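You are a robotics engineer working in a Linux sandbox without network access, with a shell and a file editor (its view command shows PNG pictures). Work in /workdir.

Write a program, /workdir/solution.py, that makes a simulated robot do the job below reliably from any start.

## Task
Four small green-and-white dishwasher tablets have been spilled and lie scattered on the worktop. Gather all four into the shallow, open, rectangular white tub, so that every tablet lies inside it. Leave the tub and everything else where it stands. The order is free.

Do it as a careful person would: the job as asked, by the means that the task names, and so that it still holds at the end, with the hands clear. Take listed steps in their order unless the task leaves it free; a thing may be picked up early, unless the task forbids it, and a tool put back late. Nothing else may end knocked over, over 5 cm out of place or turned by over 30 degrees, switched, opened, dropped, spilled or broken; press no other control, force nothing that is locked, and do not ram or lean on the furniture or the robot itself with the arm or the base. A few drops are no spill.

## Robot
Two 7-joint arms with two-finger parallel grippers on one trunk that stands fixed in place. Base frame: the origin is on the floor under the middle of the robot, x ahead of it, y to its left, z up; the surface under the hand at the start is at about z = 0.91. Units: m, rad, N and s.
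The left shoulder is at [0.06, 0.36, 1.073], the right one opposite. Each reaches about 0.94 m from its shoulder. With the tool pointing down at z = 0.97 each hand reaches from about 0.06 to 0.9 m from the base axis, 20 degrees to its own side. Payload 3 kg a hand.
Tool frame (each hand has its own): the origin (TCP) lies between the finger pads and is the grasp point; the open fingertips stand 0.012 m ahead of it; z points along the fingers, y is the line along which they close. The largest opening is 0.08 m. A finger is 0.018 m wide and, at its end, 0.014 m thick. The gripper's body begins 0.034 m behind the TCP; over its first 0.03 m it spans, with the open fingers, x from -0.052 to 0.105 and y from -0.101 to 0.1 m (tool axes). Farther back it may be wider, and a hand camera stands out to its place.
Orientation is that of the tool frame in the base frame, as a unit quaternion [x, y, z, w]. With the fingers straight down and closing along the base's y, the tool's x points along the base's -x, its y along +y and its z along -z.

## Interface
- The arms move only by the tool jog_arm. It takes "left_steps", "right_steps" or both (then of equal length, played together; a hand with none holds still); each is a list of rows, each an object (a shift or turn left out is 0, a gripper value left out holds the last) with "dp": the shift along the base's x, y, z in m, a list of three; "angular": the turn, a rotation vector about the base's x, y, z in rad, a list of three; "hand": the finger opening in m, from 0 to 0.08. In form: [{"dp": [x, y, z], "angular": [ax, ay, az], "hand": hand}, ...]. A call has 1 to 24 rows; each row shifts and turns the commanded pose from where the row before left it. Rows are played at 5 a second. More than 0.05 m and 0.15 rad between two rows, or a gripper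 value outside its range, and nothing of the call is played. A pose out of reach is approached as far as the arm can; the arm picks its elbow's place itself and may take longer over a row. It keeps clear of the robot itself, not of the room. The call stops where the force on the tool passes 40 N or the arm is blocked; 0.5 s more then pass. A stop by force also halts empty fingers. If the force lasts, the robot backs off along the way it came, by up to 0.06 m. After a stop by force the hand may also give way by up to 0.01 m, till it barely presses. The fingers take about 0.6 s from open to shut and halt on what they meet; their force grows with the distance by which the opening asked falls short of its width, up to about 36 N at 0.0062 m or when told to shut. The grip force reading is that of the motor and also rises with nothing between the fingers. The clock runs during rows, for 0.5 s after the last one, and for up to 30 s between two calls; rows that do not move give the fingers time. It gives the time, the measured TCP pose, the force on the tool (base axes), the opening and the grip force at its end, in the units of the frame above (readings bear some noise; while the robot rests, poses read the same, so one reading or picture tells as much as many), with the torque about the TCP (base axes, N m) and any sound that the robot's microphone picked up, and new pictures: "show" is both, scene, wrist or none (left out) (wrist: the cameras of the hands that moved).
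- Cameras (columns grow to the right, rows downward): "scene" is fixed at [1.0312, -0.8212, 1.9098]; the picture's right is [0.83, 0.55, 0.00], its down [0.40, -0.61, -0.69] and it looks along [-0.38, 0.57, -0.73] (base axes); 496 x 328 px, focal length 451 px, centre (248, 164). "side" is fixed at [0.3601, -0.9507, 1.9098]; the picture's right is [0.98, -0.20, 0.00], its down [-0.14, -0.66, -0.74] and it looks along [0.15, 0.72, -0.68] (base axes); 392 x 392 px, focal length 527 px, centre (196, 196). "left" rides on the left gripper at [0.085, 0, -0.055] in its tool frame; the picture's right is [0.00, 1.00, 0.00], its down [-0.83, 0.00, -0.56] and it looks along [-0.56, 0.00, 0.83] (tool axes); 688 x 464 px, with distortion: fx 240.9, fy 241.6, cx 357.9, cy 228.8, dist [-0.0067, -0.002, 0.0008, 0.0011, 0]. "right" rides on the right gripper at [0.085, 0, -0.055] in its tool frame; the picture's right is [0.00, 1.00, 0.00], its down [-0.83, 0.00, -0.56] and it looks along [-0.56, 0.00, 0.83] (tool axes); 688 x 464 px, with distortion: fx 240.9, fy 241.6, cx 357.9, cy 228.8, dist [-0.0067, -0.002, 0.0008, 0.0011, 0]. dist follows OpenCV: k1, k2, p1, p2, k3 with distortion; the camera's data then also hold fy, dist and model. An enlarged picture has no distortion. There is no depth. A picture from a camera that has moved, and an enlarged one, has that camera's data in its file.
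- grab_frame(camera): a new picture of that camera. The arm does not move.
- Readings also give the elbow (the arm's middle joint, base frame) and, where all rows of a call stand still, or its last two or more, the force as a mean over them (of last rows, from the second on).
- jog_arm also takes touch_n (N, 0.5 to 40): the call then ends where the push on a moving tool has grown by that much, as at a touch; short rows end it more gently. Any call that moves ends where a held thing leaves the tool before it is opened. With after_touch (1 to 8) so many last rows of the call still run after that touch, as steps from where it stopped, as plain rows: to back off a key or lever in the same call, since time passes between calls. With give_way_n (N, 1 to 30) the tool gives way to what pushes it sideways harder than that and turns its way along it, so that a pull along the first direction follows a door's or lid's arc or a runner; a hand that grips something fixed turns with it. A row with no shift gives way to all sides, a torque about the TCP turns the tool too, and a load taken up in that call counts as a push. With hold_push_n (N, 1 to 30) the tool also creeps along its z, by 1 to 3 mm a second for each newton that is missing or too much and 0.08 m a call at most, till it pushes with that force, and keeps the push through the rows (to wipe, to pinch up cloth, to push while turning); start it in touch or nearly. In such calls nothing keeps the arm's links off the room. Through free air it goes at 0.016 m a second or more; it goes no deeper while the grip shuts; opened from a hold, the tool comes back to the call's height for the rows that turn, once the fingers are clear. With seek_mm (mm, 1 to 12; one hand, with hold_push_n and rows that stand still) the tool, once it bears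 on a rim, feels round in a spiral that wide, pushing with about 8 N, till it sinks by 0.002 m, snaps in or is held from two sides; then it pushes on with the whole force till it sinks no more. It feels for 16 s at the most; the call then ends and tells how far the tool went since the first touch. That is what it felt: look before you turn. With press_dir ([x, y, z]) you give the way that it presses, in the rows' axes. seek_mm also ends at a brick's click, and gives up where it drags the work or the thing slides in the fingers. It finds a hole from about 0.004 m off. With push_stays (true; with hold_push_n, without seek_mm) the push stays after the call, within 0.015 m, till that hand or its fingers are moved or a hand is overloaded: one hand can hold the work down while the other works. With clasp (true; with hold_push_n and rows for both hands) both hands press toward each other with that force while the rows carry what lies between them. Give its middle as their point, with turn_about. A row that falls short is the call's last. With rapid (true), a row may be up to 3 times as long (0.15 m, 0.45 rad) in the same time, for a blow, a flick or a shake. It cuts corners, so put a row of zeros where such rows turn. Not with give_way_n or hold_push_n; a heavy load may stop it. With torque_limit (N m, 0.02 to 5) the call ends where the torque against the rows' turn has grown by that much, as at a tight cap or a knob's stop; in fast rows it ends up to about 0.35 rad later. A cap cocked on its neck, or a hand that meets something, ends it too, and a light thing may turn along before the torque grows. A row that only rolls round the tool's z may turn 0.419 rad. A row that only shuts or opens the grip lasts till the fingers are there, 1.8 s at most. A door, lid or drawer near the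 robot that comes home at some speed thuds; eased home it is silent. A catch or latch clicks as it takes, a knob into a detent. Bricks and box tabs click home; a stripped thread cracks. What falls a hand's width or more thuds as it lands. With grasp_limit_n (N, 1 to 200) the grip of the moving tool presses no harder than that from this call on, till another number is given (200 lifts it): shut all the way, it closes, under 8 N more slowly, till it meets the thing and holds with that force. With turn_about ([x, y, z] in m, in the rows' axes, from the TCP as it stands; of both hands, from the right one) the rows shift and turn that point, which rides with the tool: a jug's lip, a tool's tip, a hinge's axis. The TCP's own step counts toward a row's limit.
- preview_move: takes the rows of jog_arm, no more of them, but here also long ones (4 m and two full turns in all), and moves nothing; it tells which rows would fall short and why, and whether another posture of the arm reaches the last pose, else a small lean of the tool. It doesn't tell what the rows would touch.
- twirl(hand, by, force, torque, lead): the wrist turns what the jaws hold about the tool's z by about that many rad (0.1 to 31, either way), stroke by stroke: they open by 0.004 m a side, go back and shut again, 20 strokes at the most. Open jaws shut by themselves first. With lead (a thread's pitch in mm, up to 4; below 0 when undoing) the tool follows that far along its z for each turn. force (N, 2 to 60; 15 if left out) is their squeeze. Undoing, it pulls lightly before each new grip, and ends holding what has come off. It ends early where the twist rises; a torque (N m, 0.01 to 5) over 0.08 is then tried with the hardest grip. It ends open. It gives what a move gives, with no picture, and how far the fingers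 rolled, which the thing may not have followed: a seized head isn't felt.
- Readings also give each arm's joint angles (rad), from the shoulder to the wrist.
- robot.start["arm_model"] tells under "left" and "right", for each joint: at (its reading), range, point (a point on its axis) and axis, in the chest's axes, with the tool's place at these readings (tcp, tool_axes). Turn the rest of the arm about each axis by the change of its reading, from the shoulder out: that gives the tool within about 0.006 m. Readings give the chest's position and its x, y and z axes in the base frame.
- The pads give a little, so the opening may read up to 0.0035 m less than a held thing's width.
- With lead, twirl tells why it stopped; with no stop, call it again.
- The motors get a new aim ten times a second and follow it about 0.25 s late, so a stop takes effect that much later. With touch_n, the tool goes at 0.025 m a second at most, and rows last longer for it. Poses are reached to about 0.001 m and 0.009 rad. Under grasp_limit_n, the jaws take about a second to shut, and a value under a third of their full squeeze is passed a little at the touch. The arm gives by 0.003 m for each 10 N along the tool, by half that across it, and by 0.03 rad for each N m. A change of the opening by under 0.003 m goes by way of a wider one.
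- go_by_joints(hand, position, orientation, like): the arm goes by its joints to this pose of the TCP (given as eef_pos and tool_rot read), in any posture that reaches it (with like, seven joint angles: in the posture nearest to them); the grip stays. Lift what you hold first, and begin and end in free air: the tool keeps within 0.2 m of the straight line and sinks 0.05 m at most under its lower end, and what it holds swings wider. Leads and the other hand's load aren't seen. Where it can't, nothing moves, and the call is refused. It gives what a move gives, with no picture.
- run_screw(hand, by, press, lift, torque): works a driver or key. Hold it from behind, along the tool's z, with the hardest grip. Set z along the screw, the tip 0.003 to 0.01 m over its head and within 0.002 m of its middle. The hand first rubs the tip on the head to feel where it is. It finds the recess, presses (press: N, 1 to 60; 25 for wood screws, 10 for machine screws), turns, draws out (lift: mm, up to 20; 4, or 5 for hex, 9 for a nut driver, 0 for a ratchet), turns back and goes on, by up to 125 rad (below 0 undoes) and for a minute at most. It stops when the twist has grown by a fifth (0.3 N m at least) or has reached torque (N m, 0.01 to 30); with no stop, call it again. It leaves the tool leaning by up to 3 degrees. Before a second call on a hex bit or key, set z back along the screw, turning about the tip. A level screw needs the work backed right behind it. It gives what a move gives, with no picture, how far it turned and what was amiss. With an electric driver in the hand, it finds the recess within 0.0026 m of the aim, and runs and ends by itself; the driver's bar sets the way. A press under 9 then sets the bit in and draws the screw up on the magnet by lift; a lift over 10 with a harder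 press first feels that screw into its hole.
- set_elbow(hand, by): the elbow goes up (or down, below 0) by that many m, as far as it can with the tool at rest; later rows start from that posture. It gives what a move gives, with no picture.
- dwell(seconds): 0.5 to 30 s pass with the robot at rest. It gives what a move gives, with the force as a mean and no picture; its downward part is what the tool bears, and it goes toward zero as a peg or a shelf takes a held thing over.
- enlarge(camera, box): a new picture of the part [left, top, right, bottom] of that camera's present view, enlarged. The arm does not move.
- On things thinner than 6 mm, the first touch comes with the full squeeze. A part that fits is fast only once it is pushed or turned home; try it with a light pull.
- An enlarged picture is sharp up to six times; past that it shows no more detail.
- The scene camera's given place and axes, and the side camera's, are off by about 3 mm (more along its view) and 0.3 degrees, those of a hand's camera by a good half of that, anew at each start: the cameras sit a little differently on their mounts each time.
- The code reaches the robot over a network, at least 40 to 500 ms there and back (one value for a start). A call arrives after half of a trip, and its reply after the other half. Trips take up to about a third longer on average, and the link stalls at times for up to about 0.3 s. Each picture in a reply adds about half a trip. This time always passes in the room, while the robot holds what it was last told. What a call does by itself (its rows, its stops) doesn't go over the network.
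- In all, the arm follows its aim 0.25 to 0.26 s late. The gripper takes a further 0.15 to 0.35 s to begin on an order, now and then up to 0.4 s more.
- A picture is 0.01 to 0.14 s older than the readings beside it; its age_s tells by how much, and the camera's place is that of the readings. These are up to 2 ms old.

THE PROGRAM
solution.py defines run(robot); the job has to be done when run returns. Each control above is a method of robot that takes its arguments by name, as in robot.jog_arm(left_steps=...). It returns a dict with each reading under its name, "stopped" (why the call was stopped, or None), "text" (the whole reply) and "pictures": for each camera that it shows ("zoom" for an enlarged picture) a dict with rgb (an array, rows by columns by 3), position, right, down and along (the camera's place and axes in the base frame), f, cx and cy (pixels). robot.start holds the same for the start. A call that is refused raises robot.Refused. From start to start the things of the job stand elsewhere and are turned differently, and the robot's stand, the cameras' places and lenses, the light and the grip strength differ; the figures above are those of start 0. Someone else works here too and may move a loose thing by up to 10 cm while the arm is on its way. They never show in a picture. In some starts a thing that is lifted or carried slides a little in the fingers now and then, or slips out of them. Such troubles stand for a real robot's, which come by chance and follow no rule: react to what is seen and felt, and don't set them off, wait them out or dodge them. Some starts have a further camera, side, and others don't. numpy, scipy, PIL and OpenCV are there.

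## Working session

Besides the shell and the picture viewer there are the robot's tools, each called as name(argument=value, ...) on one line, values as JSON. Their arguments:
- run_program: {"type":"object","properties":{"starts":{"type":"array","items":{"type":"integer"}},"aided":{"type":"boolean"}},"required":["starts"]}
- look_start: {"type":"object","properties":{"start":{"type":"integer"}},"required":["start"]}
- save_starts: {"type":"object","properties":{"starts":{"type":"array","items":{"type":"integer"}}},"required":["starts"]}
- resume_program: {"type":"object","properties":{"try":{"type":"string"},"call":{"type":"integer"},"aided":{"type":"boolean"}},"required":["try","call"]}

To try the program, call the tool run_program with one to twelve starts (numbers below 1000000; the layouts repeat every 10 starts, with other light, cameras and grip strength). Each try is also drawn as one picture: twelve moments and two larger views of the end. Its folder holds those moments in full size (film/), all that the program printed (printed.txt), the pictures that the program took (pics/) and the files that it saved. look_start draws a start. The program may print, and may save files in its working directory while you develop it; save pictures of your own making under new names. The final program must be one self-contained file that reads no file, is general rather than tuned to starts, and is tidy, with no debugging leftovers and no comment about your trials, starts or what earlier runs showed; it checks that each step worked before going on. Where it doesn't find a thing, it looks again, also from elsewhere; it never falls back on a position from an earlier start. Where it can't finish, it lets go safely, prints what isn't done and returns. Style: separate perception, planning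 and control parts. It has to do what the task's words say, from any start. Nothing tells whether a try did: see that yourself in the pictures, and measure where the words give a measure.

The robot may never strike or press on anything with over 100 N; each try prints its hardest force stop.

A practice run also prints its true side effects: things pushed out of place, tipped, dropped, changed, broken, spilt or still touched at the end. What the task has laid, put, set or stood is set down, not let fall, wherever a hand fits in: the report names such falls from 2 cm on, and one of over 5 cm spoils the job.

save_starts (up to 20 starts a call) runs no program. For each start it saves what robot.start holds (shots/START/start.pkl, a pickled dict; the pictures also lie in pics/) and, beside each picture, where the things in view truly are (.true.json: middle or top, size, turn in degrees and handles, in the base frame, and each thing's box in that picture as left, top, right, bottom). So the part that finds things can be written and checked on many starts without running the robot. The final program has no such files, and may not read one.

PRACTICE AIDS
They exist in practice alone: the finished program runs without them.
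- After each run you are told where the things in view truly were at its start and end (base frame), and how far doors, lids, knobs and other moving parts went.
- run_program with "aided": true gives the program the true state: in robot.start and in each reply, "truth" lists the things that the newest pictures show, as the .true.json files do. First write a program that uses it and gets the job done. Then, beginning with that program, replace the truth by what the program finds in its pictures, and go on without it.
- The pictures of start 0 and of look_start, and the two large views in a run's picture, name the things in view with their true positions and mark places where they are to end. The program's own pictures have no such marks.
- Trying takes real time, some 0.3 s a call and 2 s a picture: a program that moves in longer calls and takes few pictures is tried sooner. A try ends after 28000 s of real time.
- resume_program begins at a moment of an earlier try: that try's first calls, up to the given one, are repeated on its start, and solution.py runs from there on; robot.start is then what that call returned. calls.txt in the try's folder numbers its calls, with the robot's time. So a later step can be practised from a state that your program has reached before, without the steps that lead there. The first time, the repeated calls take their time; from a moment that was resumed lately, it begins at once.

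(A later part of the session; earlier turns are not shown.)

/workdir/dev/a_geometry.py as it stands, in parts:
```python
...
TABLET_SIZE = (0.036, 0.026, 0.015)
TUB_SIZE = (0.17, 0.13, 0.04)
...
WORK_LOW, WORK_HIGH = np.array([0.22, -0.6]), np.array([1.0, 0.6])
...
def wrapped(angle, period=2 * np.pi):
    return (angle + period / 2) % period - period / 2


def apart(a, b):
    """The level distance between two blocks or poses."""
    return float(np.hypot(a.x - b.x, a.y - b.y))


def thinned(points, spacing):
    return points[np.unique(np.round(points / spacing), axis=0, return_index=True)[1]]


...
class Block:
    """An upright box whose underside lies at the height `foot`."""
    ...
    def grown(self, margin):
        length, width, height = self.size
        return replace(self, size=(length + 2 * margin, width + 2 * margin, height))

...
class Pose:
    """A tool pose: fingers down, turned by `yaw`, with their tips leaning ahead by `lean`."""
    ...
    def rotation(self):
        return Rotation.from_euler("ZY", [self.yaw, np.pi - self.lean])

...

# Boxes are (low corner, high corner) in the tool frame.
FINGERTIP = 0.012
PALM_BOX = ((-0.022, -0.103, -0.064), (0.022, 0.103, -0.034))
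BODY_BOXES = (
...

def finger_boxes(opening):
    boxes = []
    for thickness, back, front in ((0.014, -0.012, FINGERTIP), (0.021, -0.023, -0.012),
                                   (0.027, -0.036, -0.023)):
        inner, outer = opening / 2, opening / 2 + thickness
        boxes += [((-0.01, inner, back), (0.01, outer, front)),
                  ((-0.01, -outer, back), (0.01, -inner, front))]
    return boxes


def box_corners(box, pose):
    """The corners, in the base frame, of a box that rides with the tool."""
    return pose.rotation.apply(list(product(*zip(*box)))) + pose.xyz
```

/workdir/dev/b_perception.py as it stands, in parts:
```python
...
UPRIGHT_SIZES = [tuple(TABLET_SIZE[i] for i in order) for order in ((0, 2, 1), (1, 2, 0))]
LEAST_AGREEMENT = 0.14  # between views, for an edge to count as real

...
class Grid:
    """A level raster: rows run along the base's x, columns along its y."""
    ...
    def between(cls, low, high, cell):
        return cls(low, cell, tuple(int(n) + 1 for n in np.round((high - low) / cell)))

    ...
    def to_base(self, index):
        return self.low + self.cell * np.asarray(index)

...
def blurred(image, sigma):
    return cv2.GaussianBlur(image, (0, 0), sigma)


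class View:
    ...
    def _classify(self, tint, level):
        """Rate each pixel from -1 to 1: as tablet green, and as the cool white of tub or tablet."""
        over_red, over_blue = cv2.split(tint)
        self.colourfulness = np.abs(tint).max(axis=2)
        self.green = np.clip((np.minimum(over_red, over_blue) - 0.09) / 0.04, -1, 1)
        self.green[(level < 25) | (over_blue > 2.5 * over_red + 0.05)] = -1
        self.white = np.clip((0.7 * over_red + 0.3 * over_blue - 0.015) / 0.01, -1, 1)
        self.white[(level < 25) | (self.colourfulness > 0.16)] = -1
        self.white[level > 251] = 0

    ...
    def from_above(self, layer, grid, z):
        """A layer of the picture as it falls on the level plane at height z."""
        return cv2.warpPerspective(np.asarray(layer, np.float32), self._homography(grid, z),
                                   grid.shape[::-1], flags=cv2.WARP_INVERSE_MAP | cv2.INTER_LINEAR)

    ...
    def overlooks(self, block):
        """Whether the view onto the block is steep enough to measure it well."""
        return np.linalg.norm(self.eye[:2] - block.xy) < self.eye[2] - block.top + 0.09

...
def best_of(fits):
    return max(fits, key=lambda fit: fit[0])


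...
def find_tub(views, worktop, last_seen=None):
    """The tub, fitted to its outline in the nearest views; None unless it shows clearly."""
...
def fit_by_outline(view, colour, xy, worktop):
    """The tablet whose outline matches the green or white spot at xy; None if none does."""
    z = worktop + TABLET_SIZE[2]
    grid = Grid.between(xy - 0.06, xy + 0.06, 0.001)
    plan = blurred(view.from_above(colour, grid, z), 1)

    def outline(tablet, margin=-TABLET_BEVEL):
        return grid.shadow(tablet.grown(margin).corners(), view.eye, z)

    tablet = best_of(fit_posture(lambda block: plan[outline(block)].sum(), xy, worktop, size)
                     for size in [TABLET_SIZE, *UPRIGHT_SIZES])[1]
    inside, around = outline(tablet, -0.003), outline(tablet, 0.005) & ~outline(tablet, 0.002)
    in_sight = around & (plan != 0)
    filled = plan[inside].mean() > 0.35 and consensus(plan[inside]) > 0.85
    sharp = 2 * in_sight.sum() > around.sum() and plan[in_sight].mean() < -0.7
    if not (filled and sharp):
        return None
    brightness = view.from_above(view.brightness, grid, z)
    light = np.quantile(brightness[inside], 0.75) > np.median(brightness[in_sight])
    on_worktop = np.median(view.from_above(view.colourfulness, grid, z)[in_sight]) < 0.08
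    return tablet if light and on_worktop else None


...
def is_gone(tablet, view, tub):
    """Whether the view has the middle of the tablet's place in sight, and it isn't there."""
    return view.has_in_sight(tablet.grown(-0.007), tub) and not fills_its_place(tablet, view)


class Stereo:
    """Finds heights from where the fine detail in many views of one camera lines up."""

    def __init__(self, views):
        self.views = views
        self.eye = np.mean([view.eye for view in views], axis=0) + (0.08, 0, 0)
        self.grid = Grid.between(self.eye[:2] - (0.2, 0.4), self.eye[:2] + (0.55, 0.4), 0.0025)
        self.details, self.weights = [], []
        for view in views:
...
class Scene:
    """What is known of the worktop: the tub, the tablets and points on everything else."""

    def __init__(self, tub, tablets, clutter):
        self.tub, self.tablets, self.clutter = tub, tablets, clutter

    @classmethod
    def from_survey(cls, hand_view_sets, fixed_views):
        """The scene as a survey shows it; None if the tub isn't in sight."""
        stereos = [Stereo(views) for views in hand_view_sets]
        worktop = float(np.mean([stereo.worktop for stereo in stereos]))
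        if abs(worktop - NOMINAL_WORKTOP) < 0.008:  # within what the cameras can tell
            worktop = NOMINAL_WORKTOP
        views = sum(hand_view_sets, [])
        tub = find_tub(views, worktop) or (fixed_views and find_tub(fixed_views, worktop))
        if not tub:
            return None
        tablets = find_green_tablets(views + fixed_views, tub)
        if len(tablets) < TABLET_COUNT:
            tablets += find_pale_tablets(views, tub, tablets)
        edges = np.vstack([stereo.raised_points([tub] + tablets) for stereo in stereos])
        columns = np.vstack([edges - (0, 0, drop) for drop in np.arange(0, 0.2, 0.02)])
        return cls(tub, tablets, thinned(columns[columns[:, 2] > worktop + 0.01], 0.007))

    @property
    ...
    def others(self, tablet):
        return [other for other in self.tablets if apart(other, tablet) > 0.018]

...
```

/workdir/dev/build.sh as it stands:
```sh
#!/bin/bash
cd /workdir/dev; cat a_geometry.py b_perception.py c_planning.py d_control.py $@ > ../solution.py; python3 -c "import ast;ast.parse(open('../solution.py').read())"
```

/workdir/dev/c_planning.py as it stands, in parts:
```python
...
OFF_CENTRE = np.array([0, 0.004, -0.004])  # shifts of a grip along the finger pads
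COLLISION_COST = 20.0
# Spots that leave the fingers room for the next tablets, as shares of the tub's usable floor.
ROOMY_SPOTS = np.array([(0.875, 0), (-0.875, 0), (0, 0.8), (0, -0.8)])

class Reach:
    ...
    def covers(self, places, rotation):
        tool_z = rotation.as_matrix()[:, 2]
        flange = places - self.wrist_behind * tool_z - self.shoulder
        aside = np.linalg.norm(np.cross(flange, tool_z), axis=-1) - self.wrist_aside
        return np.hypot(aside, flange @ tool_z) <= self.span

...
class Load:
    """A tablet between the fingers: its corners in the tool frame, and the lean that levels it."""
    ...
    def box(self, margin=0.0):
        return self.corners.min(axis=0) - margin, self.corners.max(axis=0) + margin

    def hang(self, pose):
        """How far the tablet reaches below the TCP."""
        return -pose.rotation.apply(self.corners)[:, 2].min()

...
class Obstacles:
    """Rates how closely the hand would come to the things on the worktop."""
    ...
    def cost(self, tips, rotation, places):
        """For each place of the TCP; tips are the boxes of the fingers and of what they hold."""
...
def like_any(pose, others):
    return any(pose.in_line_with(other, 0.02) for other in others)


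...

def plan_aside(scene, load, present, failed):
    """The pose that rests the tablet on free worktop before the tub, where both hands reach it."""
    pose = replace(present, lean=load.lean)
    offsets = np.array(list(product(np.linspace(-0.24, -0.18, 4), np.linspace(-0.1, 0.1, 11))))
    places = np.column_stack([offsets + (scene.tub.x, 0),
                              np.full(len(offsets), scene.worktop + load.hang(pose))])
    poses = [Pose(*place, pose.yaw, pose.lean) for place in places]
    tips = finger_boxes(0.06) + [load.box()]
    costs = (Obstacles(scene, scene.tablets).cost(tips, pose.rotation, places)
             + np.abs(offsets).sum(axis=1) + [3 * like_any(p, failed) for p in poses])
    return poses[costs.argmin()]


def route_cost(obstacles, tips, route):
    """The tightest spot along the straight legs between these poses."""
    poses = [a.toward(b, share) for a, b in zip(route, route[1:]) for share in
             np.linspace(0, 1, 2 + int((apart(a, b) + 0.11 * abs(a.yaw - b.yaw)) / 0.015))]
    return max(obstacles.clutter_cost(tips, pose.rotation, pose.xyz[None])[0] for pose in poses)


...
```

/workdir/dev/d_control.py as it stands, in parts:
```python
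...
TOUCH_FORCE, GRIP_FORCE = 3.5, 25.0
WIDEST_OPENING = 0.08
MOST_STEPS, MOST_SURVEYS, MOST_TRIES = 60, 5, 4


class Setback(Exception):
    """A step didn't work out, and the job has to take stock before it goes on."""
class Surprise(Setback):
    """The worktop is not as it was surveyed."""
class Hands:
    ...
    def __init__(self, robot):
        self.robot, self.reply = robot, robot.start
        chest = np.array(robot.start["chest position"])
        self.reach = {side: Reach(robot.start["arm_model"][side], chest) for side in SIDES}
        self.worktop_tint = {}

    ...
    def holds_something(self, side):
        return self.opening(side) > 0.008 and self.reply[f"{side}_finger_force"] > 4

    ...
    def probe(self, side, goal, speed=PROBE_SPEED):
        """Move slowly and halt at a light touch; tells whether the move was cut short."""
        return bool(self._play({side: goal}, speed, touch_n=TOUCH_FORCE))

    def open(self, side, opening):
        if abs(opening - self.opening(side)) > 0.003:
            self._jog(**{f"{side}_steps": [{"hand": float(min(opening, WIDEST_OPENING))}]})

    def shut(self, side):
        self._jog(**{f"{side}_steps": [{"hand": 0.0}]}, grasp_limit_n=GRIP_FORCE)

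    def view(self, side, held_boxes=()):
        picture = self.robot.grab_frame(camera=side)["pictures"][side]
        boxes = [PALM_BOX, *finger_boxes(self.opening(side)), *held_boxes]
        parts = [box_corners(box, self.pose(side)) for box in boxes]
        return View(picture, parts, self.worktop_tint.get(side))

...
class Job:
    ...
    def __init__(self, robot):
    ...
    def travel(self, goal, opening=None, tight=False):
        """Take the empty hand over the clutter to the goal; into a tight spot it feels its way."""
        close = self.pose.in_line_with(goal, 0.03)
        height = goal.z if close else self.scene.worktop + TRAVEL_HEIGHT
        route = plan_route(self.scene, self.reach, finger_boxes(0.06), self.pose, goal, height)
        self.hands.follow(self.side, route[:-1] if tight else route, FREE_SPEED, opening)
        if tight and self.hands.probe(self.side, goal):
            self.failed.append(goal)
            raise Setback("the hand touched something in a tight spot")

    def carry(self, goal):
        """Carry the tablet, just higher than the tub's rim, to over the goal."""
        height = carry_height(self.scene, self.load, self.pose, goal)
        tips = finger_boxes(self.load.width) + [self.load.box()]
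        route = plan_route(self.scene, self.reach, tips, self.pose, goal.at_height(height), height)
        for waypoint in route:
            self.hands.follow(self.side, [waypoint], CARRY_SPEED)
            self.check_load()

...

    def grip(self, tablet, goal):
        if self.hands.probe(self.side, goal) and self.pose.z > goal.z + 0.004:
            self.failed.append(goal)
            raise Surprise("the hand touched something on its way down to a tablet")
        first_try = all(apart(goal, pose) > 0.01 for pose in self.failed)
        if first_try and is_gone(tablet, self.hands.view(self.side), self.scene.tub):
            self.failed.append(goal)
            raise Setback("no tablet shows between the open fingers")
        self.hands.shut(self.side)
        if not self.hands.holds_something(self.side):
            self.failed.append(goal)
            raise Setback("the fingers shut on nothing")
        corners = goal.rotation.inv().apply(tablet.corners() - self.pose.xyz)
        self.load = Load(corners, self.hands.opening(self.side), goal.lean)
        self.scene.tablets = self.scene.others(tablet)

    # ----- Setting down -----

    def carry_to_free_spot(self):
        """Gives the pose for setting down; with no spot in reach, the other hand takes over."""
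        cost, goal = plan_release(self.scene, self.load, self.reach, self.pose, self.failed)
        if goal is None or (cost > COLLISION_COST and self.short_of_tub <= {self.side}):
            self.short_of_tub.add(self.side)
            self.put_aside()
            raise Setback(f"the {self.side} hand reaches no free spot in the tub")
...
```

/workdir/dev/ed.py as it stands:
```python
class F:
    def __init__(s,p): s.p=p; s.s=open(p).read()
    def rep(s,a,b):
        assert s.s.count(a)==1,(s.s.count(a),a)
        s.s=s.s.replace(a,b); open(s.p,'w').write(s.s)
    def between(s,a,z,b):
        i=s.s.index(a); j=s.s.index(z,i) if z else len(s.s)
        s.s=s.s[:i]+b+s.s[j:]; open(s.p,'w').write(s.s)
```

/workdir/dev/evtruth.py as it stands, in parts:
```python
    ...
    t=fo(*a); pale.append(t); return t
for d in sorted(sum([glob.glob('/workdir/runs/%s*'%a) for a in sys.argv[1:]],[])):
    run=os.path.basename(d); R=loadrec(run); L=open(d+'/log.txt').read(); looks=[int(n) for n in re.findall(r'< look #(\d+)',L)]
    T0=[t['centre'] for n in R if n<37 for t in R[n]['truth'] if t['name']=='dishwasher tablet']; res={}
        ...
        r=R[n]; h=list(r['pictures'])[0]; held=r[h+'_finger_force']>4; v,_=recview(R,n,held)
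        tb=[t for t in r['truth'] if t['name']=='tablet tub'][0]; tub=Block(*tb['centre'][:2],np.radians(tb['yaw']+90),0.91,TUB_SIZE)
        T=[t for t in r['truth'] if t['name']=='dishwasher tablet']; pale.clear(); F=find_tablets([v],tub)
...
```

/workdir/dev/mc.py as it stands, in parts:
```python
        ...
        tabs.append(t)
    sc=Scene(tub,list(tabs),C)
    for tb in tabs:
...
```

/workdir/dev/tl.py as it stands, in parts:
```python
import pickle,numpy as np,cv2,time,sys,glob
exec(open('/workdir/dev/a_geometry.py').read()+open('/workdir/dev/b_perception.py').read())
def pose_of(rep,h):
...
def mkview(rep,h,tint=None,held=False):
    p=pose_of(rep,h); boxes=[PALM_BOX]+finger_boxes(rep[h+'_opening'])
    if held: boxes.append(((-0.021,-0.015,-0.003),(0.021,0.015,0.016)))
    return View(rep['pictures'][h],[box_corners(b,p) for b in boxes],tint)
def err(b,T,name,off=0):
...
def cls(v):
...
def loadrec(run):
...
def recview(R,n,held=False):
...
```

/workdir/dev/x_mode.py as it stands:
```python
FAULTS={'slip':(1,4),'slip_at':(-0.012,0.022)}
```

```bash
cd /workdir && grep -n 'made-up\|Surprise' runs/011_start47/log.txt | head; awk '/made-up/{c++} c>=2' runs/011_start47/log.txt | head -70 | cut -c1-230
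```

```text
20:! place Setback('made-up slip')
21:> recover [made-up slip]
98:! place Setback('made-up slip')
99:> recover [made-up slip]
132:! place Surprise('the tub is no longer where it was seen')
> recover [made-up slip]
    #51 76.9 left [0.5968, 0.0699, 1.0745] open 0.0000 ff 0 f [0.7, 0.0, -0.5] elb 1.37 q7 0.24  
    #52 78.5 left [0.5968, 0.0698, 1.0748] open 0.0604 ff 0 f [0.3, -0.4, 0.1] elb 1.37 q7 0.24  
      truth (0.745 -0.308 0.917 -14) TUB(0.687 0.046 0.930 77) (0.729 -0.152 0.917 -117) (0.585 0.071 0.928 166) (0.567 0.297 0.917 136)
< look #53 [True [B(0.586 0.071 76 (0.026, 0.015, 0.036)) B(0.741 -0.302 -26) B(0.567 0.294 -42) B(0.727 -0.149 65)]] | tub B(0.684 0.046 -13) 4
> pick [B(0.566 0.294 -42) left]
    #54 85.1 left [0.5645, 0.2924, 1.0772] open 0.0515 ff 0 f [-0.4, 0.6, 0.6] elb 1.40 q7 -0.73  
    #55 86.4 left [0.5661, 0.293, 0.9987] open 0.0515 ff 0 f [-0.7, 0.1, -0.4] elb 1.40 q7 -0.83  
      truth (0.745 -0.308 0.917 -14) TUB(0.687 0.046 0.930 77) (0.729 -0.152 0.917 -117) (0.585 0.071 0.928 166) (0.567 0.297 0.917 136)
< look #56 [False [B(0.567 0.296 -45) B(0.586 0.072 83 (0.026, 0.015, 0.036))]] | tub B(0.684 0.046 -13) 4
    #57 89.0 left [0.5679, 0.2964, 1.0006] open 0.0515 ff 0 f [0.9, 0.6, 0.8] elb 1.40 q7 -0.94  
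> grip [B(0.567 0.296 -45) P(0.567 0.296 0.926 y-45 l18)]
    #58 93.0 left [0.5663, 0.2966, 0.925] open 0.0515 ff 0 f [-0.5, -1.7, -0.1] elb 1.38 q7 -1.16  
      truth (0.745 -0.308 0.917 -14) TUB(0.687 0.046 0.930 77) (0.729 -0.152 0.917 -117) (0.585 0.071 0.928 166) (0.567 0.297 0.917 136)
    #60 96.6 left [0.5664, 0.2967, 0.9251] open 0.0257 ff 20 f [0.2, 0.0, -0.1] elb 1.38 q7 -1.16  
> place []
    #61 99.2 left [0.5681, 0.2968, 0.9982] open 0.0257 ff 20 f [0.6, 0.2, -0.2] elb 1.40 q7 -0.94  
    #62 101.4 left [0.5092, 0.1647, 0.9973] open 0.0257 ff 20 f [-0.5, 0.6, -0.5] elb 1.40 q7 -0.54  
    #63 103.4 left [0.5109, 0.1661, 0.9996] open 0.0257 ff 20 f [1.2, -0.2, 0.3] elb 1.40 q7 0.24  
    #64 106.6 left [0.7363, 0.0347, 1.0002] open 0.0257 ff 20 f [0.2, 0.3, 0.0] elb 1.29 q7 0.23  
    #65 107.8 left [0.7327, 0.0329, 0.9784] open 0.0257 ff 21 f [-0.1, 0.2, -0.1] elb 1.28 q7 0.24  
      truth (0.745 -0.308 0.917 -14) TUB(0.687 0.046 0.930 77) (0.729 -0.152 0.917 -117) (0.585 0.071 0.928 166) (0.732 0.033 0.971 167)
< look #66 [True [B(0.728 -0.147 65)]] | tub B(0.684 0.046 -13) 3
> set_down [P(0.735 0.034 0.932 y-13 l10)]
    #67 111.5 left [0.7347, 0.0353, 0.9404] open 0.0257 ff 20 f [0.5, -0.5, 0.0] elb 1.27 q7 0.24  
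    #68 113.6 left [0.735, 0.0353, 0.9317] open 0.0257 ff 20 f [0.3, 0.2, 1.3] elb 1.27 q7 0.24 stopped in row 7 (left hand): the force on the tool changed by as much as was asked; the commanded pose now li 
    #69 115.0 left [0.7345, 0.036, 0.9317] open 0.0335 ff 0 f [0.0, -0.7, 0.8] elb 1.27 q7 0.24  
    #70 117.2 left [0.7356, 0.0358, 1.0756] open 0.0335 ff 0 f [0.5, -0.8, -0.6] elb 1.30 q7 0.23  
      truth (0.745 -0.308 0.917 -14) TUB(0.687 0.046 0.930 77) (0.729 -0.152 0.917 -117) (0.585 0.071 0.928 166) (0.733 0.036 0.921 167)
< look #71 [True [B(0.733 0.036 -14) B(0.728 -0.150 67) B(0.744 -0.303 -14)]] | tub B(0.685 0.046 -13) 4
> pick [B(0.586 0.071 76 (0.026, 0.015, 0.036)) left]
    #72 123.3 left [0.5868, 0.07, 1.0765] open 0.0515 ff 0 f [0.6, 0.3, 0.7] elb 1.37 q7 0.26  
    #73 124.6 left [0.5838, 0.0703, 0.998] open 0.0515 ff 0 f [-0.1, 0.2, -0.7] elb 1.36 q7 0.26  
      truth (0.745 -0.308 0.917 -14) TUB(0.687 0.046 0.930 77) (0.729 -0.152 0.917 -117) (0.585 0.071 0.928 166) (0.733 0.036 0.921 167)
< look #74 [False [B(0.584 0.071 79 (0.026, 0.015, 0.036)) B(0.728 0.037 -14)]] | tub B(0.697 0.042 76) 4
    #75 127.5 left [0.5839, 0.0729, 1.0007] open 0.0515 ff 0 f [-0.2, 0.7, -0.6] elb 1.36 q7 0.30  
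> grip [B(0.584 0.071 79 (0.026, 0.015, 0.036)) P(0.584 0.071 0.924 y-11 l0)]
    #76 131.7 left [0.5833, 0.0704, 0.924] open 0.0515 ff 0 f [0.2, 0.8, -0.1] elb 1.34 q7 0.30  
      truth (0.745 -0.308 0.917 -14) TUB(0.687 0.046 0.930 77) (0.729 -0.152 0.917 -117) (0.585 0.071 0.928 166) (0.733 0.036 0.921 167)
    #78 135.7 left [0.5833, 0.0704, 0.9241] open 0.0259 ff 21 f [0.2, -0.2, 0.4] elb 1.34 q7 0.30  
> place []
    #79 137.3 left [0.5854, 0.0715, 0.9746] open 0.0259 ff 21 f [0.3, 0.2, -0.6] elb 1.36 q7 0.30  
    #80 139.7 left [0.7257, 0.0335, 0.9765] open 0.0259 ff 21 f [-1.2, -0.4, -1.0] elb 1.26 q7 0.21  
      truth (0.745 -0.308 0.917 -14) TUB(0.687 0.046 0.930 77) (0.729 -0.152 0.917 -117) (0.728 0.033 0.980 159) (0.733 0.036 0.921 167)
< look #81 [True [B(0.727 -0.146 64) B(0.732 0.036 -14)]] | tub B(0.679 0.048 -14) 3
    #82 142.8 left [0.6265, 0.0529, 0.975] open 0.0258 ff 20 f [0.0, 0.7, -0.1] elb 1.34 q7 0.27  
      truth (0.745 -0.308 0.917 -14) TUB(0.687 0.046 0.930 77) (0.729 -0.152 0.917 -117) (0.628 0.053 0.979 157) (0.733 0.036 0.921 167)
< look #83 [False [B(0.724 -0.146 56)]] | tub B(0.679 0.048 -14) 3
    #84 145.4 left [0.6787, 0.0489, 0.9735] open 0.0258 ff 21 f [-0.2, 0.2, -0.8] elb 1.30 q7 0.21  
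      truth (0.745 -0.308 0.917 -14) TUB(0.687 0.046 0.930 77) (0.729 -0.152 0.917 -117) (0.681 0.048 0.978 -89) (0.733 0.036 0.921 167)
< look #85 [True [B(0.726 -0.147 61)]] | tub B(0.679 0.048 -14) 3
    #86 148.0 left [0.6276, 0.0522, 0.9762] open 0.0258 ff 21 f [0.4, -0.1, -0.5] elb 1.33 q7 0.26  
> set_down [P(0.627 0.053 0.928 y-14 l0)]
    #87 150.5 left [0.6271, 0.0532, 0.9366] open 0.0258 ff 21 f [-1.1, 0.2, -0.6] elb 1.33 q7 0.25  
    #88 152.7 left [0.6282, 0.0527, 0.9281] open 0.0258 ff 22 f [0.5, 0.3, -0.3] elb 1.32 q7 0.25 stopped in row 7 (left hand): the force on the tool changed by as much as was asked; the commanded pose now li 
    #89 154.1 left [0.6274, 0.0536, 0.9282] open 0.0337 ff 0 f [0.5, -0.3, 0.1] elb 1.32 q7 0.25  
    #90 156.4 left [0.6261, 0.0549, 1.0761] open 0.0337 ff 0 f [0.2, -0.2, -0.3] elb 1.35 q7 0.26  
      truth (0.745 -0.308 0.917 -14) TUB(0.687 0.046 0.930 77) (0.729 -0.152 0.917 -117) (0.630 0.053 0.932 164) (0.733 0.036 0.921 167)
< look #91 [True [B(0.630 0.053 77 (0.026, 0.015, 0.036)) B(0.731 0.036 -14) B(0.726 -0.150 60) B(0.741 -0.302 -19)]] | tub B(0.687 0.045 -14) 4
> pick [B(0.744 -0.305 -16) right]
    #92 163.5 left [0.383, 0.4603, 1.0742] open 0.0337 ff 0 f [0.1, 0.8, -0.5] elb 1.36 q7 -0.08  
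    #93 165.2 left [0.3791, 0.4599, 1.1597] open 0.0337 ff 0 f [-0.1, 0.6, -0.2] elb 1.35 q7 -0.09  
    #94 167.3 right [0.3801, -0.4626, 1.1145] open 0.0519 ff 0 f [-0.4, 0.6, 0.4] elb 1.37 q7 -0.25  
    #95 170.2 right [0.746, -0.3061, 1.1159] open 0.0519 ff 0 f [-0.2, -0.3, -1.1] elb 1.32 q7 0.38  
    #96 171.8 right [0.7428, -0.3015, 1.0008] open 0.0519 ff 0 f [-0.3, 0.7, 0.2] elb 1.32 q7 0.40  
      truth (0.745 -0.308 0.917 -14) TUB(0.687 0.046 0.930 77) (0.729 -0.152 0.917 -117) (0.630 0.053 0.932 164) (0.733 0.036 0.921 167)
< look #97 [False [B(0.745 -0.307 -14) B(0.730 -0.156 65)]] | tub B(0.687 0.045 -14) 4
    #98 174.1 right [0.7458, -0.3074, 0.9984] open 0.0519 ff 0 f [0.4, -0.6, 0.5] elb 1.31 q7 0.36  
> grip [B(0.745 -0.307 -14) P(0.745 -0.307 0.924 y-14 l0)]
    #99 178.0 right [0.7435, -0.3065, 0.9252] open 0.0519 ff 0 f [-0.9, -0.3, 0.2] elb 1.30 q7 0.37  
```

View /workdir/runs/011_start47/film.png

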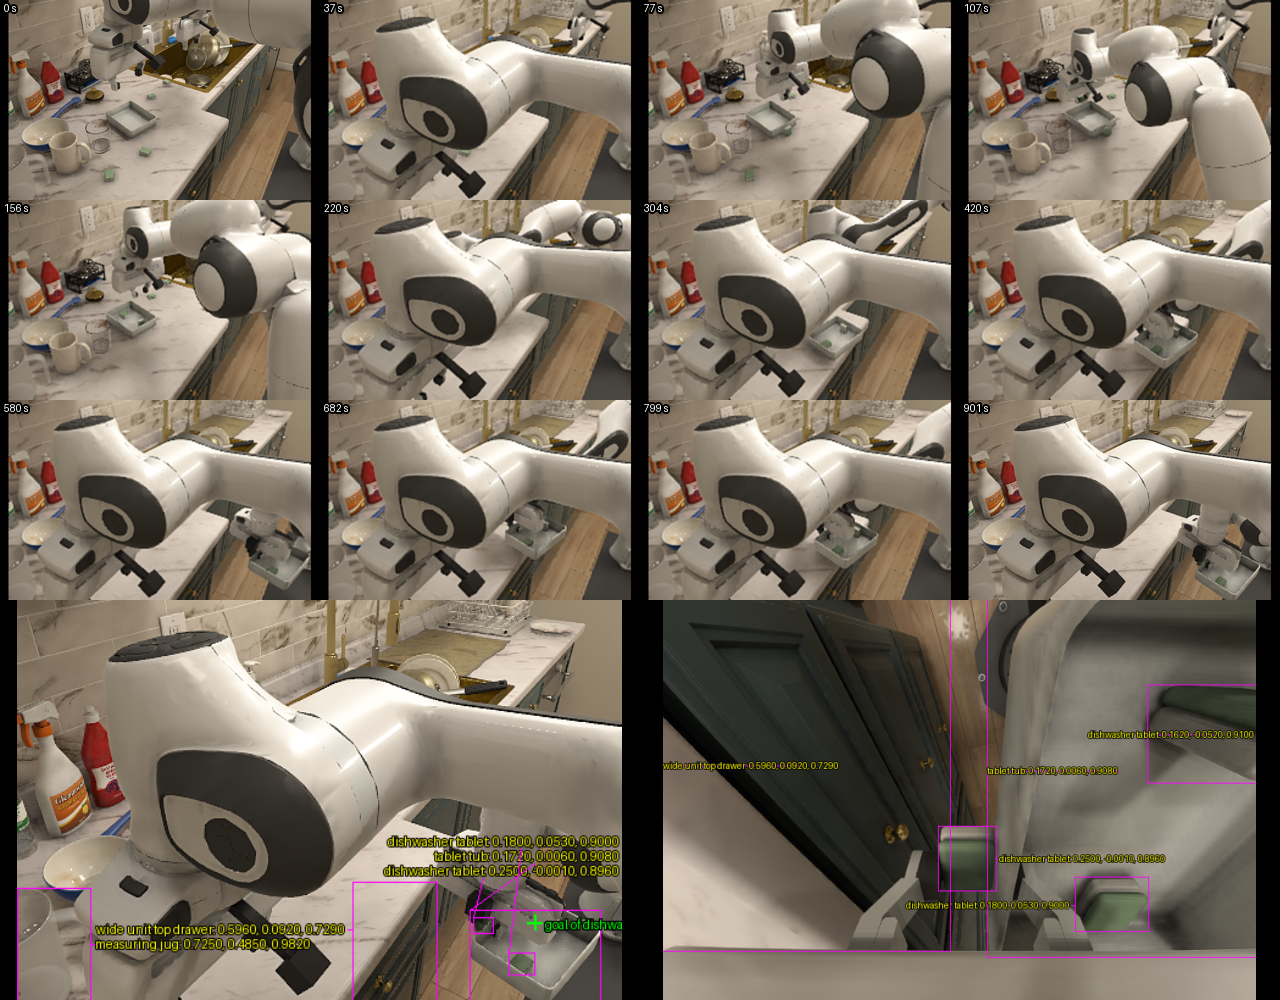

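```bash
cd /workdir && sed -n 99,135p runs/011_start47/log.txt | cut -c1-200; sed -n 212,226p dev/b_perception.py
cat > /tmp/b.py <<'EOF'
exec(open('/workdir/dev/tl.py').read())
ims=[]
for run in ('011_start47','011_start42','011_start43','010_start50','007_start685','007_start1129'):
    R=loadrec(run); V=[recview(R,n)[0] for n in list(R) if n!='_' and n<37]
    grid = Grid.between(WORK_LOW, WORK_HIGH, 0.005)
    plain=sum(v.from_above((v.colourfulness<0.08)&v.seen,grid,0.91) for v in V); seen=sum(v.from_above(v.seen,grid,0.91) for v in V)
    p=plain/np.maximum(seen,3); b=blurred(p,6)
    ims.append(np.dstack([p*255,(b>0.9)*255,p*255]).astype(np.uint8)); print(run,grid.to_base(np.argwhere(b[:,100:140]>0.9)).min(axis=0)[0])
cv2.imwrite('/tmp/o.png',cv2.resize(np.vstack([np.hstack(ims[:3]),np.hstack(ims[3:])]),None,fx=1.6,fy=1.6))
EOF
python3 /tmp/b.py
```

```text
> recover [made-up slip]
    #106 193.1 right [0.6776, -0.0391, 1.0765] open 0.0001 ff 27 f [0.9, 0.2, -0.2] elb 1.32 q7 0.78  
    #107 194.7 right [0.6776, -0.0392, 1.0773] open 0.0597 ff 0 f [-0.4, 0.1, -0.5] elb 1.32 q7 0.77  
      truth (0.681 -0.033 0.917 -13) TUB(0.687 0.046 0.930 77) (0.729 -0.152 0.917 -117) (0.630 0.053 0.932 164) (0.733 0.036 0.921 167)
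< look #108 [True [B(0.632 0.050 76 (0.026, 0.015, 0.036)) B(0.682 -0.032 -11) B(0.732 0.035 -15) B(0.728 -0.147 59)]] | tub B(0.686 0.043 -13) 4
> pick [B(0.682 -0.032 -11) right]
    #109 200.5 right [0.6765, -0.0394, 1.002] open 0.0569 ff 0 f [-0.2, -0.2, 0.5] elb 1.31 q7 0.78  
    #110 201.6 right [0.6824, -0.0333, 0.9994] open 0.0516 ff 0 f [-0.4, -0.5, -0.4] elb 1.30 q7 0.73  
      truth (0.681 -0.033 0.917 -13) TUB(0.687 0.046 0.930 77) (0.729 -0.152 0.917 -117) (0.630 0.053 0.932 164) (0.733 0.036 0.921 167)
< look #111 [True [B(0.681 -0.032 -14) B(0.632 0.049 76 (0.026, 0.015, 0.036)) B(0.731 0.034 -14) B(0.727 -0.144 61)]] | tub B(0.686 0.043 -13) 4
    #112 204.5 right [0.6811, -0.0315, 0.9989] open 0.0516 ff 0 f [1.4, -0.2, -0.2] elb 1.30 q7 0.78  
> grip [B(0.681 -0.032 -14) P(0.681 -0.032 0.924 y-14 l0)]
    #113 208.6 right [0.6814, -0.0317, 0.926] open 0.0523 ff 0 f [0.7, 0.3, 1.0] elb 1.28 q7 0.80 stopped in row 16 (right hand): the force on the tool changed by as much as was asked; the commanded p
      truth (0.681 -0.033 0.917 -13) TUB(0.687 0.046 0.930 77) (0.729 -0.152 0.917 -117) (0.629 0.053 0.932 103) (0.733 0.036 0.921 167)
    #115 214.8 right [0.6812, -0.0318, 0.9262] open 0.0285 ff 20 f [1.0, 0.0, 0.7] elb 1.28 q7 0.80  
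> place []
    #116 216.8 right [0.6812, -0.0335, 0.9761] open 0.0285 ff 21 f [1.0, 0.4, -1.7] elb 1.30 q7 0.79  
    #117 220.4 right [0.6858, 0.0114, 0.9758] open 0.0285 ff 21 f [0.4, 0.1, -1.4] elb 1.27 q7 -0.65  
      truth (0.688 0.011 0.967 77) TUB(0.609 0.017 0.980 167) (0.729 -0.152 0.917 -117) (0.602 -0.040 0.981 126) (0.619 0.063 0.971 -104)
< look #118 [False [B(0.568 -0.018 -3 (0.026, 0.015, 0.036)) B(0.574 0.168 66)]] | tub B(0.686 0.043 -13) 3
    #119 222.8 right [0.6861, 0.0422, 0.9794] open 0.0285 ff 21 f [0.4, 0.1, -0.9] elb 1.25 q7 -0.62  
      truth (0.688 0.042 0.971 77) TUB(0.609 0.048 0.983 167) (0.729 -0.152 0.917 -117) (0.601 -0.009 0.985 134) (0.619 0.094 0.974 -104)
< look #120 [False [B(0.560 0.009 -48 (0.026, 0.015, 0.036)) B(0.572 0.199 -12) B(0.578 0.240 -11)]] | tub B(0.686 0.043 -13) 5
    #121 225.8 right [0.6846, 0.0416, 1.0737] open 0.0285 ff 21 f [-0.2, -0.2, -0.8] elb 1.26 q7 -0.65  
      truth (0.686 0.042 1.065 77) TUB(0.608 0.047 1.078 167) (0.729 -0.152 0.917 -117) (0.601 -0.010 1.080 159) (0.618 0.093 1.070 -104)
< look #122 [False [B(0.438 0.069 -40) B(0.493 0.047 26 (0.026, 0.015, 0.036))]] | tub B(0.686 0.043 -13) 3
> put_aside []
    #123 228.6 right [0.6863, 0.0429, 0.9785] open 0.0285 ff 21 f [-1.3, 0.1, -1.0] elb 1.25 q7 -0.62  
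    #124 231.2 right [0.5065, 0.0005, 0.9759] open 0.0285 ff 20 f [-0.6, 0.1, -0.7] elb 1.37 q7 -0.55  
> set_down [P(0.506 0.000 0.926 y77 l0)]
    #125 233.7 right [0.5054, -0.0001, 0.9374] open 0.0285 ff 20 f [-0.2, 0.0, -0.9] elb 1.35 q7 -0.52  
    #126 235.9 right [0.5061, 0.0001, 0.9263] open 0.0285 ff 20 f [-0.3, 0.5, -0.8] elb 1.35 q7 -0.51 stopped in row 7 (right hand): the force on the tool changed by as much as was asked; the commande
    #127 237.3 right [0.5052, -0.0004, 0.9264] open 0.0364 ff 0 f [-0.2, -0.4, 0.2] elb 1.35 q7 -0.51  
! place Surprise('the tub is no longer where it was seen')
> recover [the tub is no longer where it was seen]
    #128 239.6 right [0.5052, 0.0008, 1.0754] open 0.0364 ff 0 f [-0.1, -0.2, -1.2] elb 1.38 q7 -0.62  
    #129 241.0 right [0.5052, 0.001, 1.0754] open 0.0595 ff 0 f [0.6, 0.1, -0.1] elb 1.38 q7 -0.62  
    if last_seen:  # is preferred where too little shows to tell the fits apart
        value, tub = climb(last_seen, score, 0.008, 0.0005)
        fits.append((1.02 * value, tub))
    tub = best_of(fits)[1]
    inside, around = [], []
    for eye, plan in plans:
        shadow = grid.shadow(tub_hull(tub), eye, tub.top)
        inside.append(plan[shadow])
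        around.append(plan[grid.shadow(tub_hull(tub.grown(0.02)), eye, tub.top) & ~shadow])
    inside, around = np.concatenate(inside), np.concatenate(around)
    clear = inside.mean() > 0.2 and consensus(inside) > 0.85 and consensus(around) < -0.6
    return tub if clear else None


def tablet_layers(tablet):
011_start47 0.405
011_start42 0.36
011_start43 0.405
010_start50 0.405
007_start685 0.355
007_start1129 0.405
```

View /tmp/o.png

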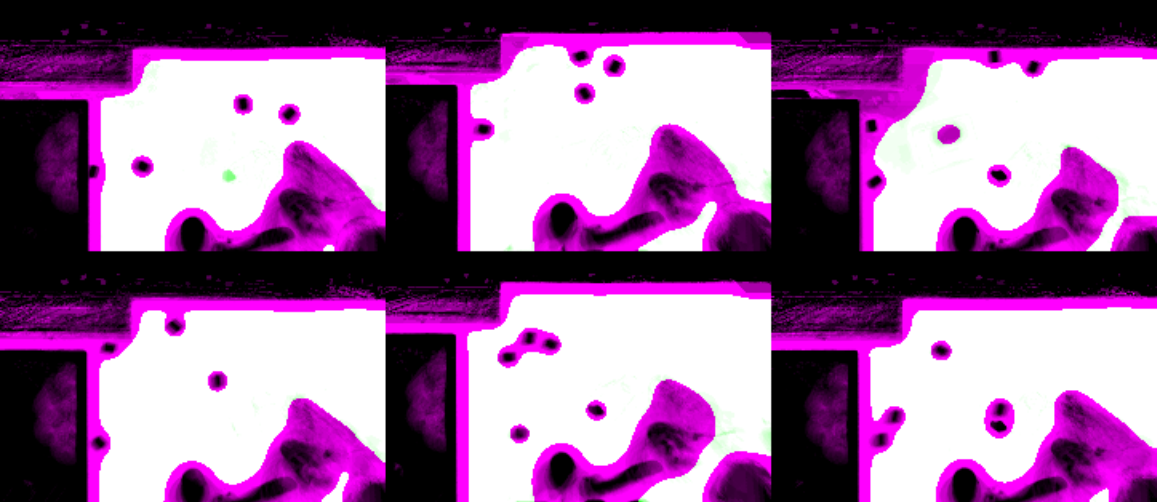

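```bash
cd /workdir && cat > /tmp/e4.py <<'EOF'
exec(open('/workdir/dev/ed.py').read())
f=F('/workdir/dev/a_geometry.py')
f.between('def finger_boxes(opening):','def box_corners','''def finger_boxes(opening):
    boxes = []
    for thickness, back, front in FINGER_SECTIONS:
        inner, outer = opening / 2, opening / 2 + thickness
        boxes += [((-0.01, inner, back), (0.01, outer, front)),
                  ((-0.01, -outer, back), (0.01, -inner, front))]
    return boxes


def jaw_boxes(opening):
    """Both fingers together with the room between them, which they sweep as they shut."""
    return [((-0.01, -opening / 2 - thickness, back), (0.01, opening / 2 + thickness, front))
            for thickness, back, front in FINGER_SECTIONS]


''')
f.rep('''# Boxes are (low corner, high corner) in the tool frame.
FINGERTIP = 0.012
''','''# A finger's sections are (thickness, from z, to z) in the tool frame.
FINGERTIP = 0.012
FINGER_SECTIONS = ((0.014, -0.012, FINGERTIP), (0.021, -0.023, -0.012), (0.027, -0.036, -0.023))
# Boxes are (low corner, high corner) in the tool frame.
''')
f=F('/workdir/dev/b_perception.py')
f.rep("LEAST_AGREEMENT = 0.14","WORKTOP_SPREAD = 0.08  # of the worktop's tint around its commonest one\nLEAST_AGREEMENT = 0.14")
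f.rep("    on_worktop = np.median(view.from_above(view.colourfulness, grid, z)[in_sight]) < 0.08\n","    on_worktop = view.from_above(view.plain, grid, z)[in_sight].mean() > 0.5\n")
f.rep("        self.colourfulness = np.abs(tint).max(axis=2)\n","        colourfulness = np.abs(tint).max(axis=2)\n        self.plain = self.seen & (colourfulness < WORKTOP_SPREAD)\n")
f.rep("(self.colourfulness > 0.16)","(colourfulness > 2 * WORKTOP_SPREAD)")
f.rep('''class Stereo:''','''def bare_spots(views, worktop):
    """Places on the worktop that are well away from its edges, the sink and coloured things."""
    grid = Grid.between(WORK_LOW, WORK_HIGH, 0.005)
    share = sum(view.from_above(view.plain, grid, worktop) for view in views)
    share /= np.maximum(sum(view.from_above(view.seen, grid, worktop) for view in views), 3)
    share = blurred(share, 6)
    return thinned(grid.to_base(np.argwhere(share >= 0.9 * share.max())), 0.025)


class Stereo:''')
f.rep('''    def __init__(self, tub, tablets, clutter):
        self.tub, self.tablets, self.clutter = tub, tablets, clutter
''','''    def __init__(self, tub, tablets, clutter, bare):
        self.tub, self.tablets, self.clutter, self.bare = tub, tablets, clutter, bare
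''')
f.rep('''"""What is known of the worktop: the tub, the tablets and points on everything else."""''','''"""What is known of the worktop: tub, tablets, points on everything else, and bare spots."""''')
f.rep('''        return cls(tub, tablets, thinned(columns[columns[:, 2] > worktop + 0.01], 0.007))
''','''        clutter = thinned(columns[columns[:, 2] > worktop + 0.01], 0.007)
        return cls(tub, tablets, clutter, bare_spots(views, worktop))
''')
f=F('/workdir/dev/c_planning.py')
f.s=f.s.replace('finger_boxes','jaw_boxes')
f.between('def plan_aside','def route_cost','''def plan_aside(scene, load, present, failed):
    """The pose that rests the tablet on free worktop, where both hands reach it."""
    pose = replace(present, lean=load.lean)
    distances = np.linalg.norm(scene.bare - HANDOVER_PLACE, axis=1)
    nearest = np.argsort(distances + scene.tub.grown(0.03).covers(scene.bare))[:60]
    poses = [Pose(*xy, scene.worktop + load.hang(pose), pose.yaw, pose.lean)
             for xy in scene.bare[nearest]]
    places, tips = np.array([p.xyz for p in poses]), jaw_boxes(0.06) + [load.box()]
    costs = (Obstacles(scene, scene.tablets).cost(tips, pose.rotation, places)
             + distances[nearest] + [3 * like_any(p, failed) for p in poses])
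    return poses[costs.argmin()]


''')
f.rep("COLLISION_COST = 20.0\n","COLLISION_COST = 20.0\nHANDOVER_PLACE = np.array([0.5, 0.0])  # in easy reach of both hands\n")
f=F('/workdir/dev/d_control.py')
f.rep("finger_boxes(0.06)","jaw_boxes(0.06)")
f.rep("finger_boxes(self.load.width)","jaw_boxes(self.load.width)")
f.between('    def grip(self','    # ----- Setting down','''    def grip(self, tablet, goal):
        """Go down around the tablet and shut the fingers on it, and on nothing else."""
        first_try = all(apart(goal, pose) > 0.01 for pose in self.failed)
        self.failed.append(goal)  # till the grip has proved good
        if self.hands.probe(self.side, goal) and self.pose.z > goal.z + 0.004:
            raise Surprise("the hand touched something on its way down to a tablet")
        if first_try and is_gone(tablet, self.hands.view(self.side), self.scene.tub):
            raise Setback("no tablet shows between the open fingers")
        opening = self.hands.opening(self.side)
        self.hands.shut(self.side)
        width = self.hands.opening(self.side)
        if not any(side - PAD_GIVE < width < side + 0.0015 for side in TABLET_SIZE):
            self.hands.open(self.side, opening)
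            raise Setback(f"the fingers shut to {1000 * width:.0f} mm, which isn't a tablet's size")
        self.failed.pop()
        corners = goal.rotation.inv().apply(tablet.corners() - self.pose.xyz)
        self.load = Load(corners, width, goal.lean)
        self.scene.tablets = self.scene.others(tablet)

''')
f.rep("WIDEST_OPENING = 0.08\n","WIDEST_OPENING = 0.08\nPAD_GIVE = 0.0035  # by which the opening may read less than what the fingers hold\n")
EOF
python3 /tmp/e4.py; sed -i 's/Scene(tub,list(tabs),C)/Scene(tub,list(tabs),C,None)/' dev/mc.py
python3 - <<'EOF'
import re,glob,numpy as np
W=[]
for f in sorted(glob.glob('/workdir/runs/0[01]*/log.txt')):
    L=open(f).read().split('\n')
    for a,b in zip(L,L[1:]):
        if b.startswith('> place') and 'open' in a: W.append(float(re.search(r'open (\S+)',a)[1]))
print(np.unique(W,return_counts=True))
EOF
```

```text
(array([0.025 , 0.0251, 0.0252, 0.0253, 0.0254, 0.0255, 0.0256, 0.0257,
       0.0258, 0.0259, 0.0285, 0.0352, 0.0354, 0.0355, 0.0356, 0.0357,
       0.0358, 0.0359, 0.0361, 0.0364, 0.0373, 0.0378]), array([ 2,  2, 10, 11, 15, 23, 35, 21, 19,  8,  2,  2,  3,  4,  5,  6,  5,
        2,  1,  1,  1,  1]))
```

```bash
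cd /workdir && cat > /tmp/t.py <<'EOF'
src=open('/workdir/dev/tl.py').read().replace("open('/workdir/dev/b_perception.py').read()","open('/workdir/dev/b_perception.py').read().replace('    tub = best_of(fits)[1]\\n    inside, around = [], []','    FITS[:]=fits; tub = best_of(fits)[1]\\n    inside, around = [], []')")
exec(src); FITS=[]
import re,os
cv2.setNumThreads(1); rng=np.random.default_rng(0); out=[]
for d in sorted(sum([glob.glob('/workdir/runs/%s*'%a) for a in sys.argv[1:]],[])):
    run=os.path.basename(d); R=loadrec(run); L=open(d+'/log.txt').read(); looks=[int(n) for n in re.findall(r'< look #(\d+)',L)]
    for n in looks:
        r=R[n]; h=list(r['pictures'])[0]; held=r[h+'_finger_force']>4
        tb=[t for t in r['truth'] if t['name']=='tablet tub']
        if not tb or abs(tb[0]['centre'][2]-0.93)>0.002 or (run=='011_start47' and n>112): continue
        v,_=recview(R,n,held); tb=tb[0]; T=Block(*tb['centre'][:2],np.radians(tb['yaw']+90),0.91,TUB_SIZE)
        for mv in (0,1):
            a=rng.uniform(0,7); s=mv*rng.uniform(0.04,0.1); ls=replace(T,x=T.x+s*np.cos(a),y=T.y+s*np.sin(a),yaw=T.yaw+mv*rng.uniform(-.4,.4))
            t=find_tub([v],0.91,ls)
            if t is None: continue
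            e=lambda t:(apart(t,T)*1e3,abs(np.degrees(wrapped(t.yaw-T.yaw,np.pi))))
            o=best_of(FITS[:2]); l=FITS[2]; ratio=o[0]/(l[0]/1.02); eo,el=e(o[1]),e(l[1]); bad=lambda e:e[0]>15 or e[1]>10
            out.append((mv,v.overlooks(t),*e(t)))
            if (bad(eo) and ratio>1) or bad(el): print(run,n,'moved' if mv else 'same','ov' if v.overlooks(t) else '--','ratio %.3f'%ratio,'fresh %.0f/%.0f'%eo,'last %.0f/%.0f'%el)
out=np.array(out); print(len(out),np.percentile(out[out[:,1]==1][:,2:],[50,90,99,100],axis=0).T.round(1))
EOF
(python3 /tmp/t.py 010 > /tmp/a.txt &  python3 /tmp/t.py 011 > /tmp/b.txt; wait); cat /tmp/a.txt /tmp/b.txt
```

```text
010_start54 120 moved ov ratio 1.125 fresh 4/0 last 4/69
010_start58 41 moved -- ratio 1.013 fresh 28/89 last 11/9
010_start58 102 moved ov ratio 1.373 fresh 5/2 last 18/66
123 [[2.1 4.5 5.6 5.6]
 [0.5 1.3 1.8 2. ]]
011_start42 60 moved ov ratio 1.220 fresh 1/0 last 2/67
011_start43 52 moved ov ratio 1.226 fresh 1/0 last 7/71
011_start43 67 moved ov ratio 1.852 fresh 1/0 last 17/86
011_start44 54 same -- ratio 1.000 fresh 20/1 last 21/1
011_start44 54 moved -- ratio 1.027 fresh 20/1 last 10/47
011_start44 117 moved ov ratio 1.296 fresh 5/1 last 12/60
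011_start45 69 moved -- ratio 1.175 fresh 3/3 last 2/73
011_start45 83 same ov ratio 1.000 fresh 29/90 last 4/0
011_start47 74 same -- ratio 1.020 fresh 11/89 last 7/1
011_start47 74 moved -- ratio 1.020 fresh 11/89 last 7/1
120 [[3.4 5.7 7.4 8.6]
 [0.4 1.2 2.  2.9]]
```

```bash
cd /workdir && sed -i 's/fits.append((1.02 \* value, tub))/fits.append((1.06 * value, tub))/' dev/b_perception.py && dev/build.sh x_mode.py y_faults.py z_debug.py; awk 'length>100' dev/[a-d]_*.py; grep -v '^    ' runs/011_start43/log.txt | cut -c1-210 | head -60
```

```text
> survey []
  scene B(0.630 -0.057 -73) [B(0.605 -0.284 10) B(0.393 0.093 6) B(0.775 -0.273 -56) B(0.425 0.214 -27)] 1904
> pick [B(0.425 0.214 -27) left]
< look #41 [False [B(0.425 0.213 -24) B(0.392 0.096 7)]] | tub B(0.630 -0.057 -73) 4
> grip [B(0.425 0.213 -24) P(0.425 0.213 0.924 y-24 l0)]
> place []
! place Setback('made-up slip')
> recover [made-up slip]
< look #50 [True []] | tub B(0.630 -0.057 -73) 3
> place []
< look #52 [True [B(0.765 -0.268 39)]] | tub B(0.630 -0.057 -73) 3
> set_down [P(0.660 -0.048 0.929 y17 l0)]
< look #57 [True [B(0.663 -0.045 16) B(0.773 -0.269 -55) B(0.605 -0.281 15)]] | tub B(0.631 -0.057 -73) 4
> pick [B(0.392 0.096 7) left]
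< look #60 [False [B(0.392 0.092 6)]] | tub B(0.631 -0.057 -73) 4
> grip [B(0.392 0.092 6) P(0.392 0.092 0.924 y6 l0)]
> place []
< look #67 [True [B(0.769 -0.267 -51)]] | tub B(0.631 -0.057 -73) 3
> set_down [P(0.602 -0.066 0.931 y17 l0)]
< look #72 [True [B(0.602 -0.065 17) B(0.663 -0.046 16) B(0.605 -0.280 12) B(0.773 -0.270 -55)]] | tub B(0.631 -0.057 -73) 4
> pick [B(0.605 -0.280 12) right]
< look #78 [False [B(0.605 -0.284 11) B(0.774 -0.274 -59) B(0.662 -0.047 19)]] | tub B(0.631 -0.057 -73) 4
> grip [B(0.605 -0.284 11) P(0.605 -0.284 0.924 y11 l0)]
> place []
! place Setback('made-up slip')
> recover [made-up slip]
< look #89 [True [B(0.604 -0.066 18) B(0.665 -0.046 18) B(0.777 -0.273 -57)]] | tub B(0.632 -0.058 -73) 3
> pick [B(0.777 -0.273 -57) right]
< look #92 [False [B(0.779 -0.274 -57)]] | tub B(0.632 -0.058 -73) 3
> grip [B(0.779 -0.274 -57) P(0.779 -0.274 0.924 y-57 l0)]
> place []
< look #100 [True [B(0.605 -0.066 17) B(0.665 -0.047 16)]] | tub B(0.632 -0.058 -73) 2
> set_down [P(0.645 -0.101 0.930 y-58 l0)]
< look #105 [True [B(0.604 -0.066 16) B(0.665 -0.046 17) B(0.645 -0.097 -59)]] | tub B(0.633 -0.059 -73) 3
> survey []
  scene B(0.631 -0.058 -73) [B(0.643 -0.097 -58) B(0.647 -0.156 15 (0.026, 0.015, 0.036)) B(0.602 -0.065 17) B(0.664 -0.046 17)] 2189
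> pick [B(0.647 -0.156 15 (0.026, 0.015, 0.036)) right]
< look #152 [True [B(0.644 -0.160 15 (0.026, 0.015, 0.036)) B(0.641 -0.102 -58) B(0.600 -0.069 18) B(0.662 -0.050 19)]] | tub B(0.631 -0.058 -73) 4
> grip [B(0.644 -0.160 15 (0.026, 0.015, 0.036)) P(0.645 -0.164 0.924 y105 l0)]
> place []
< look #159 [True [B(0.661 -0.049 17) B(0.600 -0.069 18) B(0.641 -0.100 -58)]] | tub B(0.631 -0.058 -73) 3
> set_down [P(0.616 -0.008 0.929 y107 l0)]
< look #164 [True [B(0.641 -0.100 -58) B(0.600 -0.069 19) B(0.661 -0.050 17) B(0.611 -0.003 15 (0.026, 0.015, 0.036))]] | tub B(0.628 -0.062 -73) 4
> withdraw []
```

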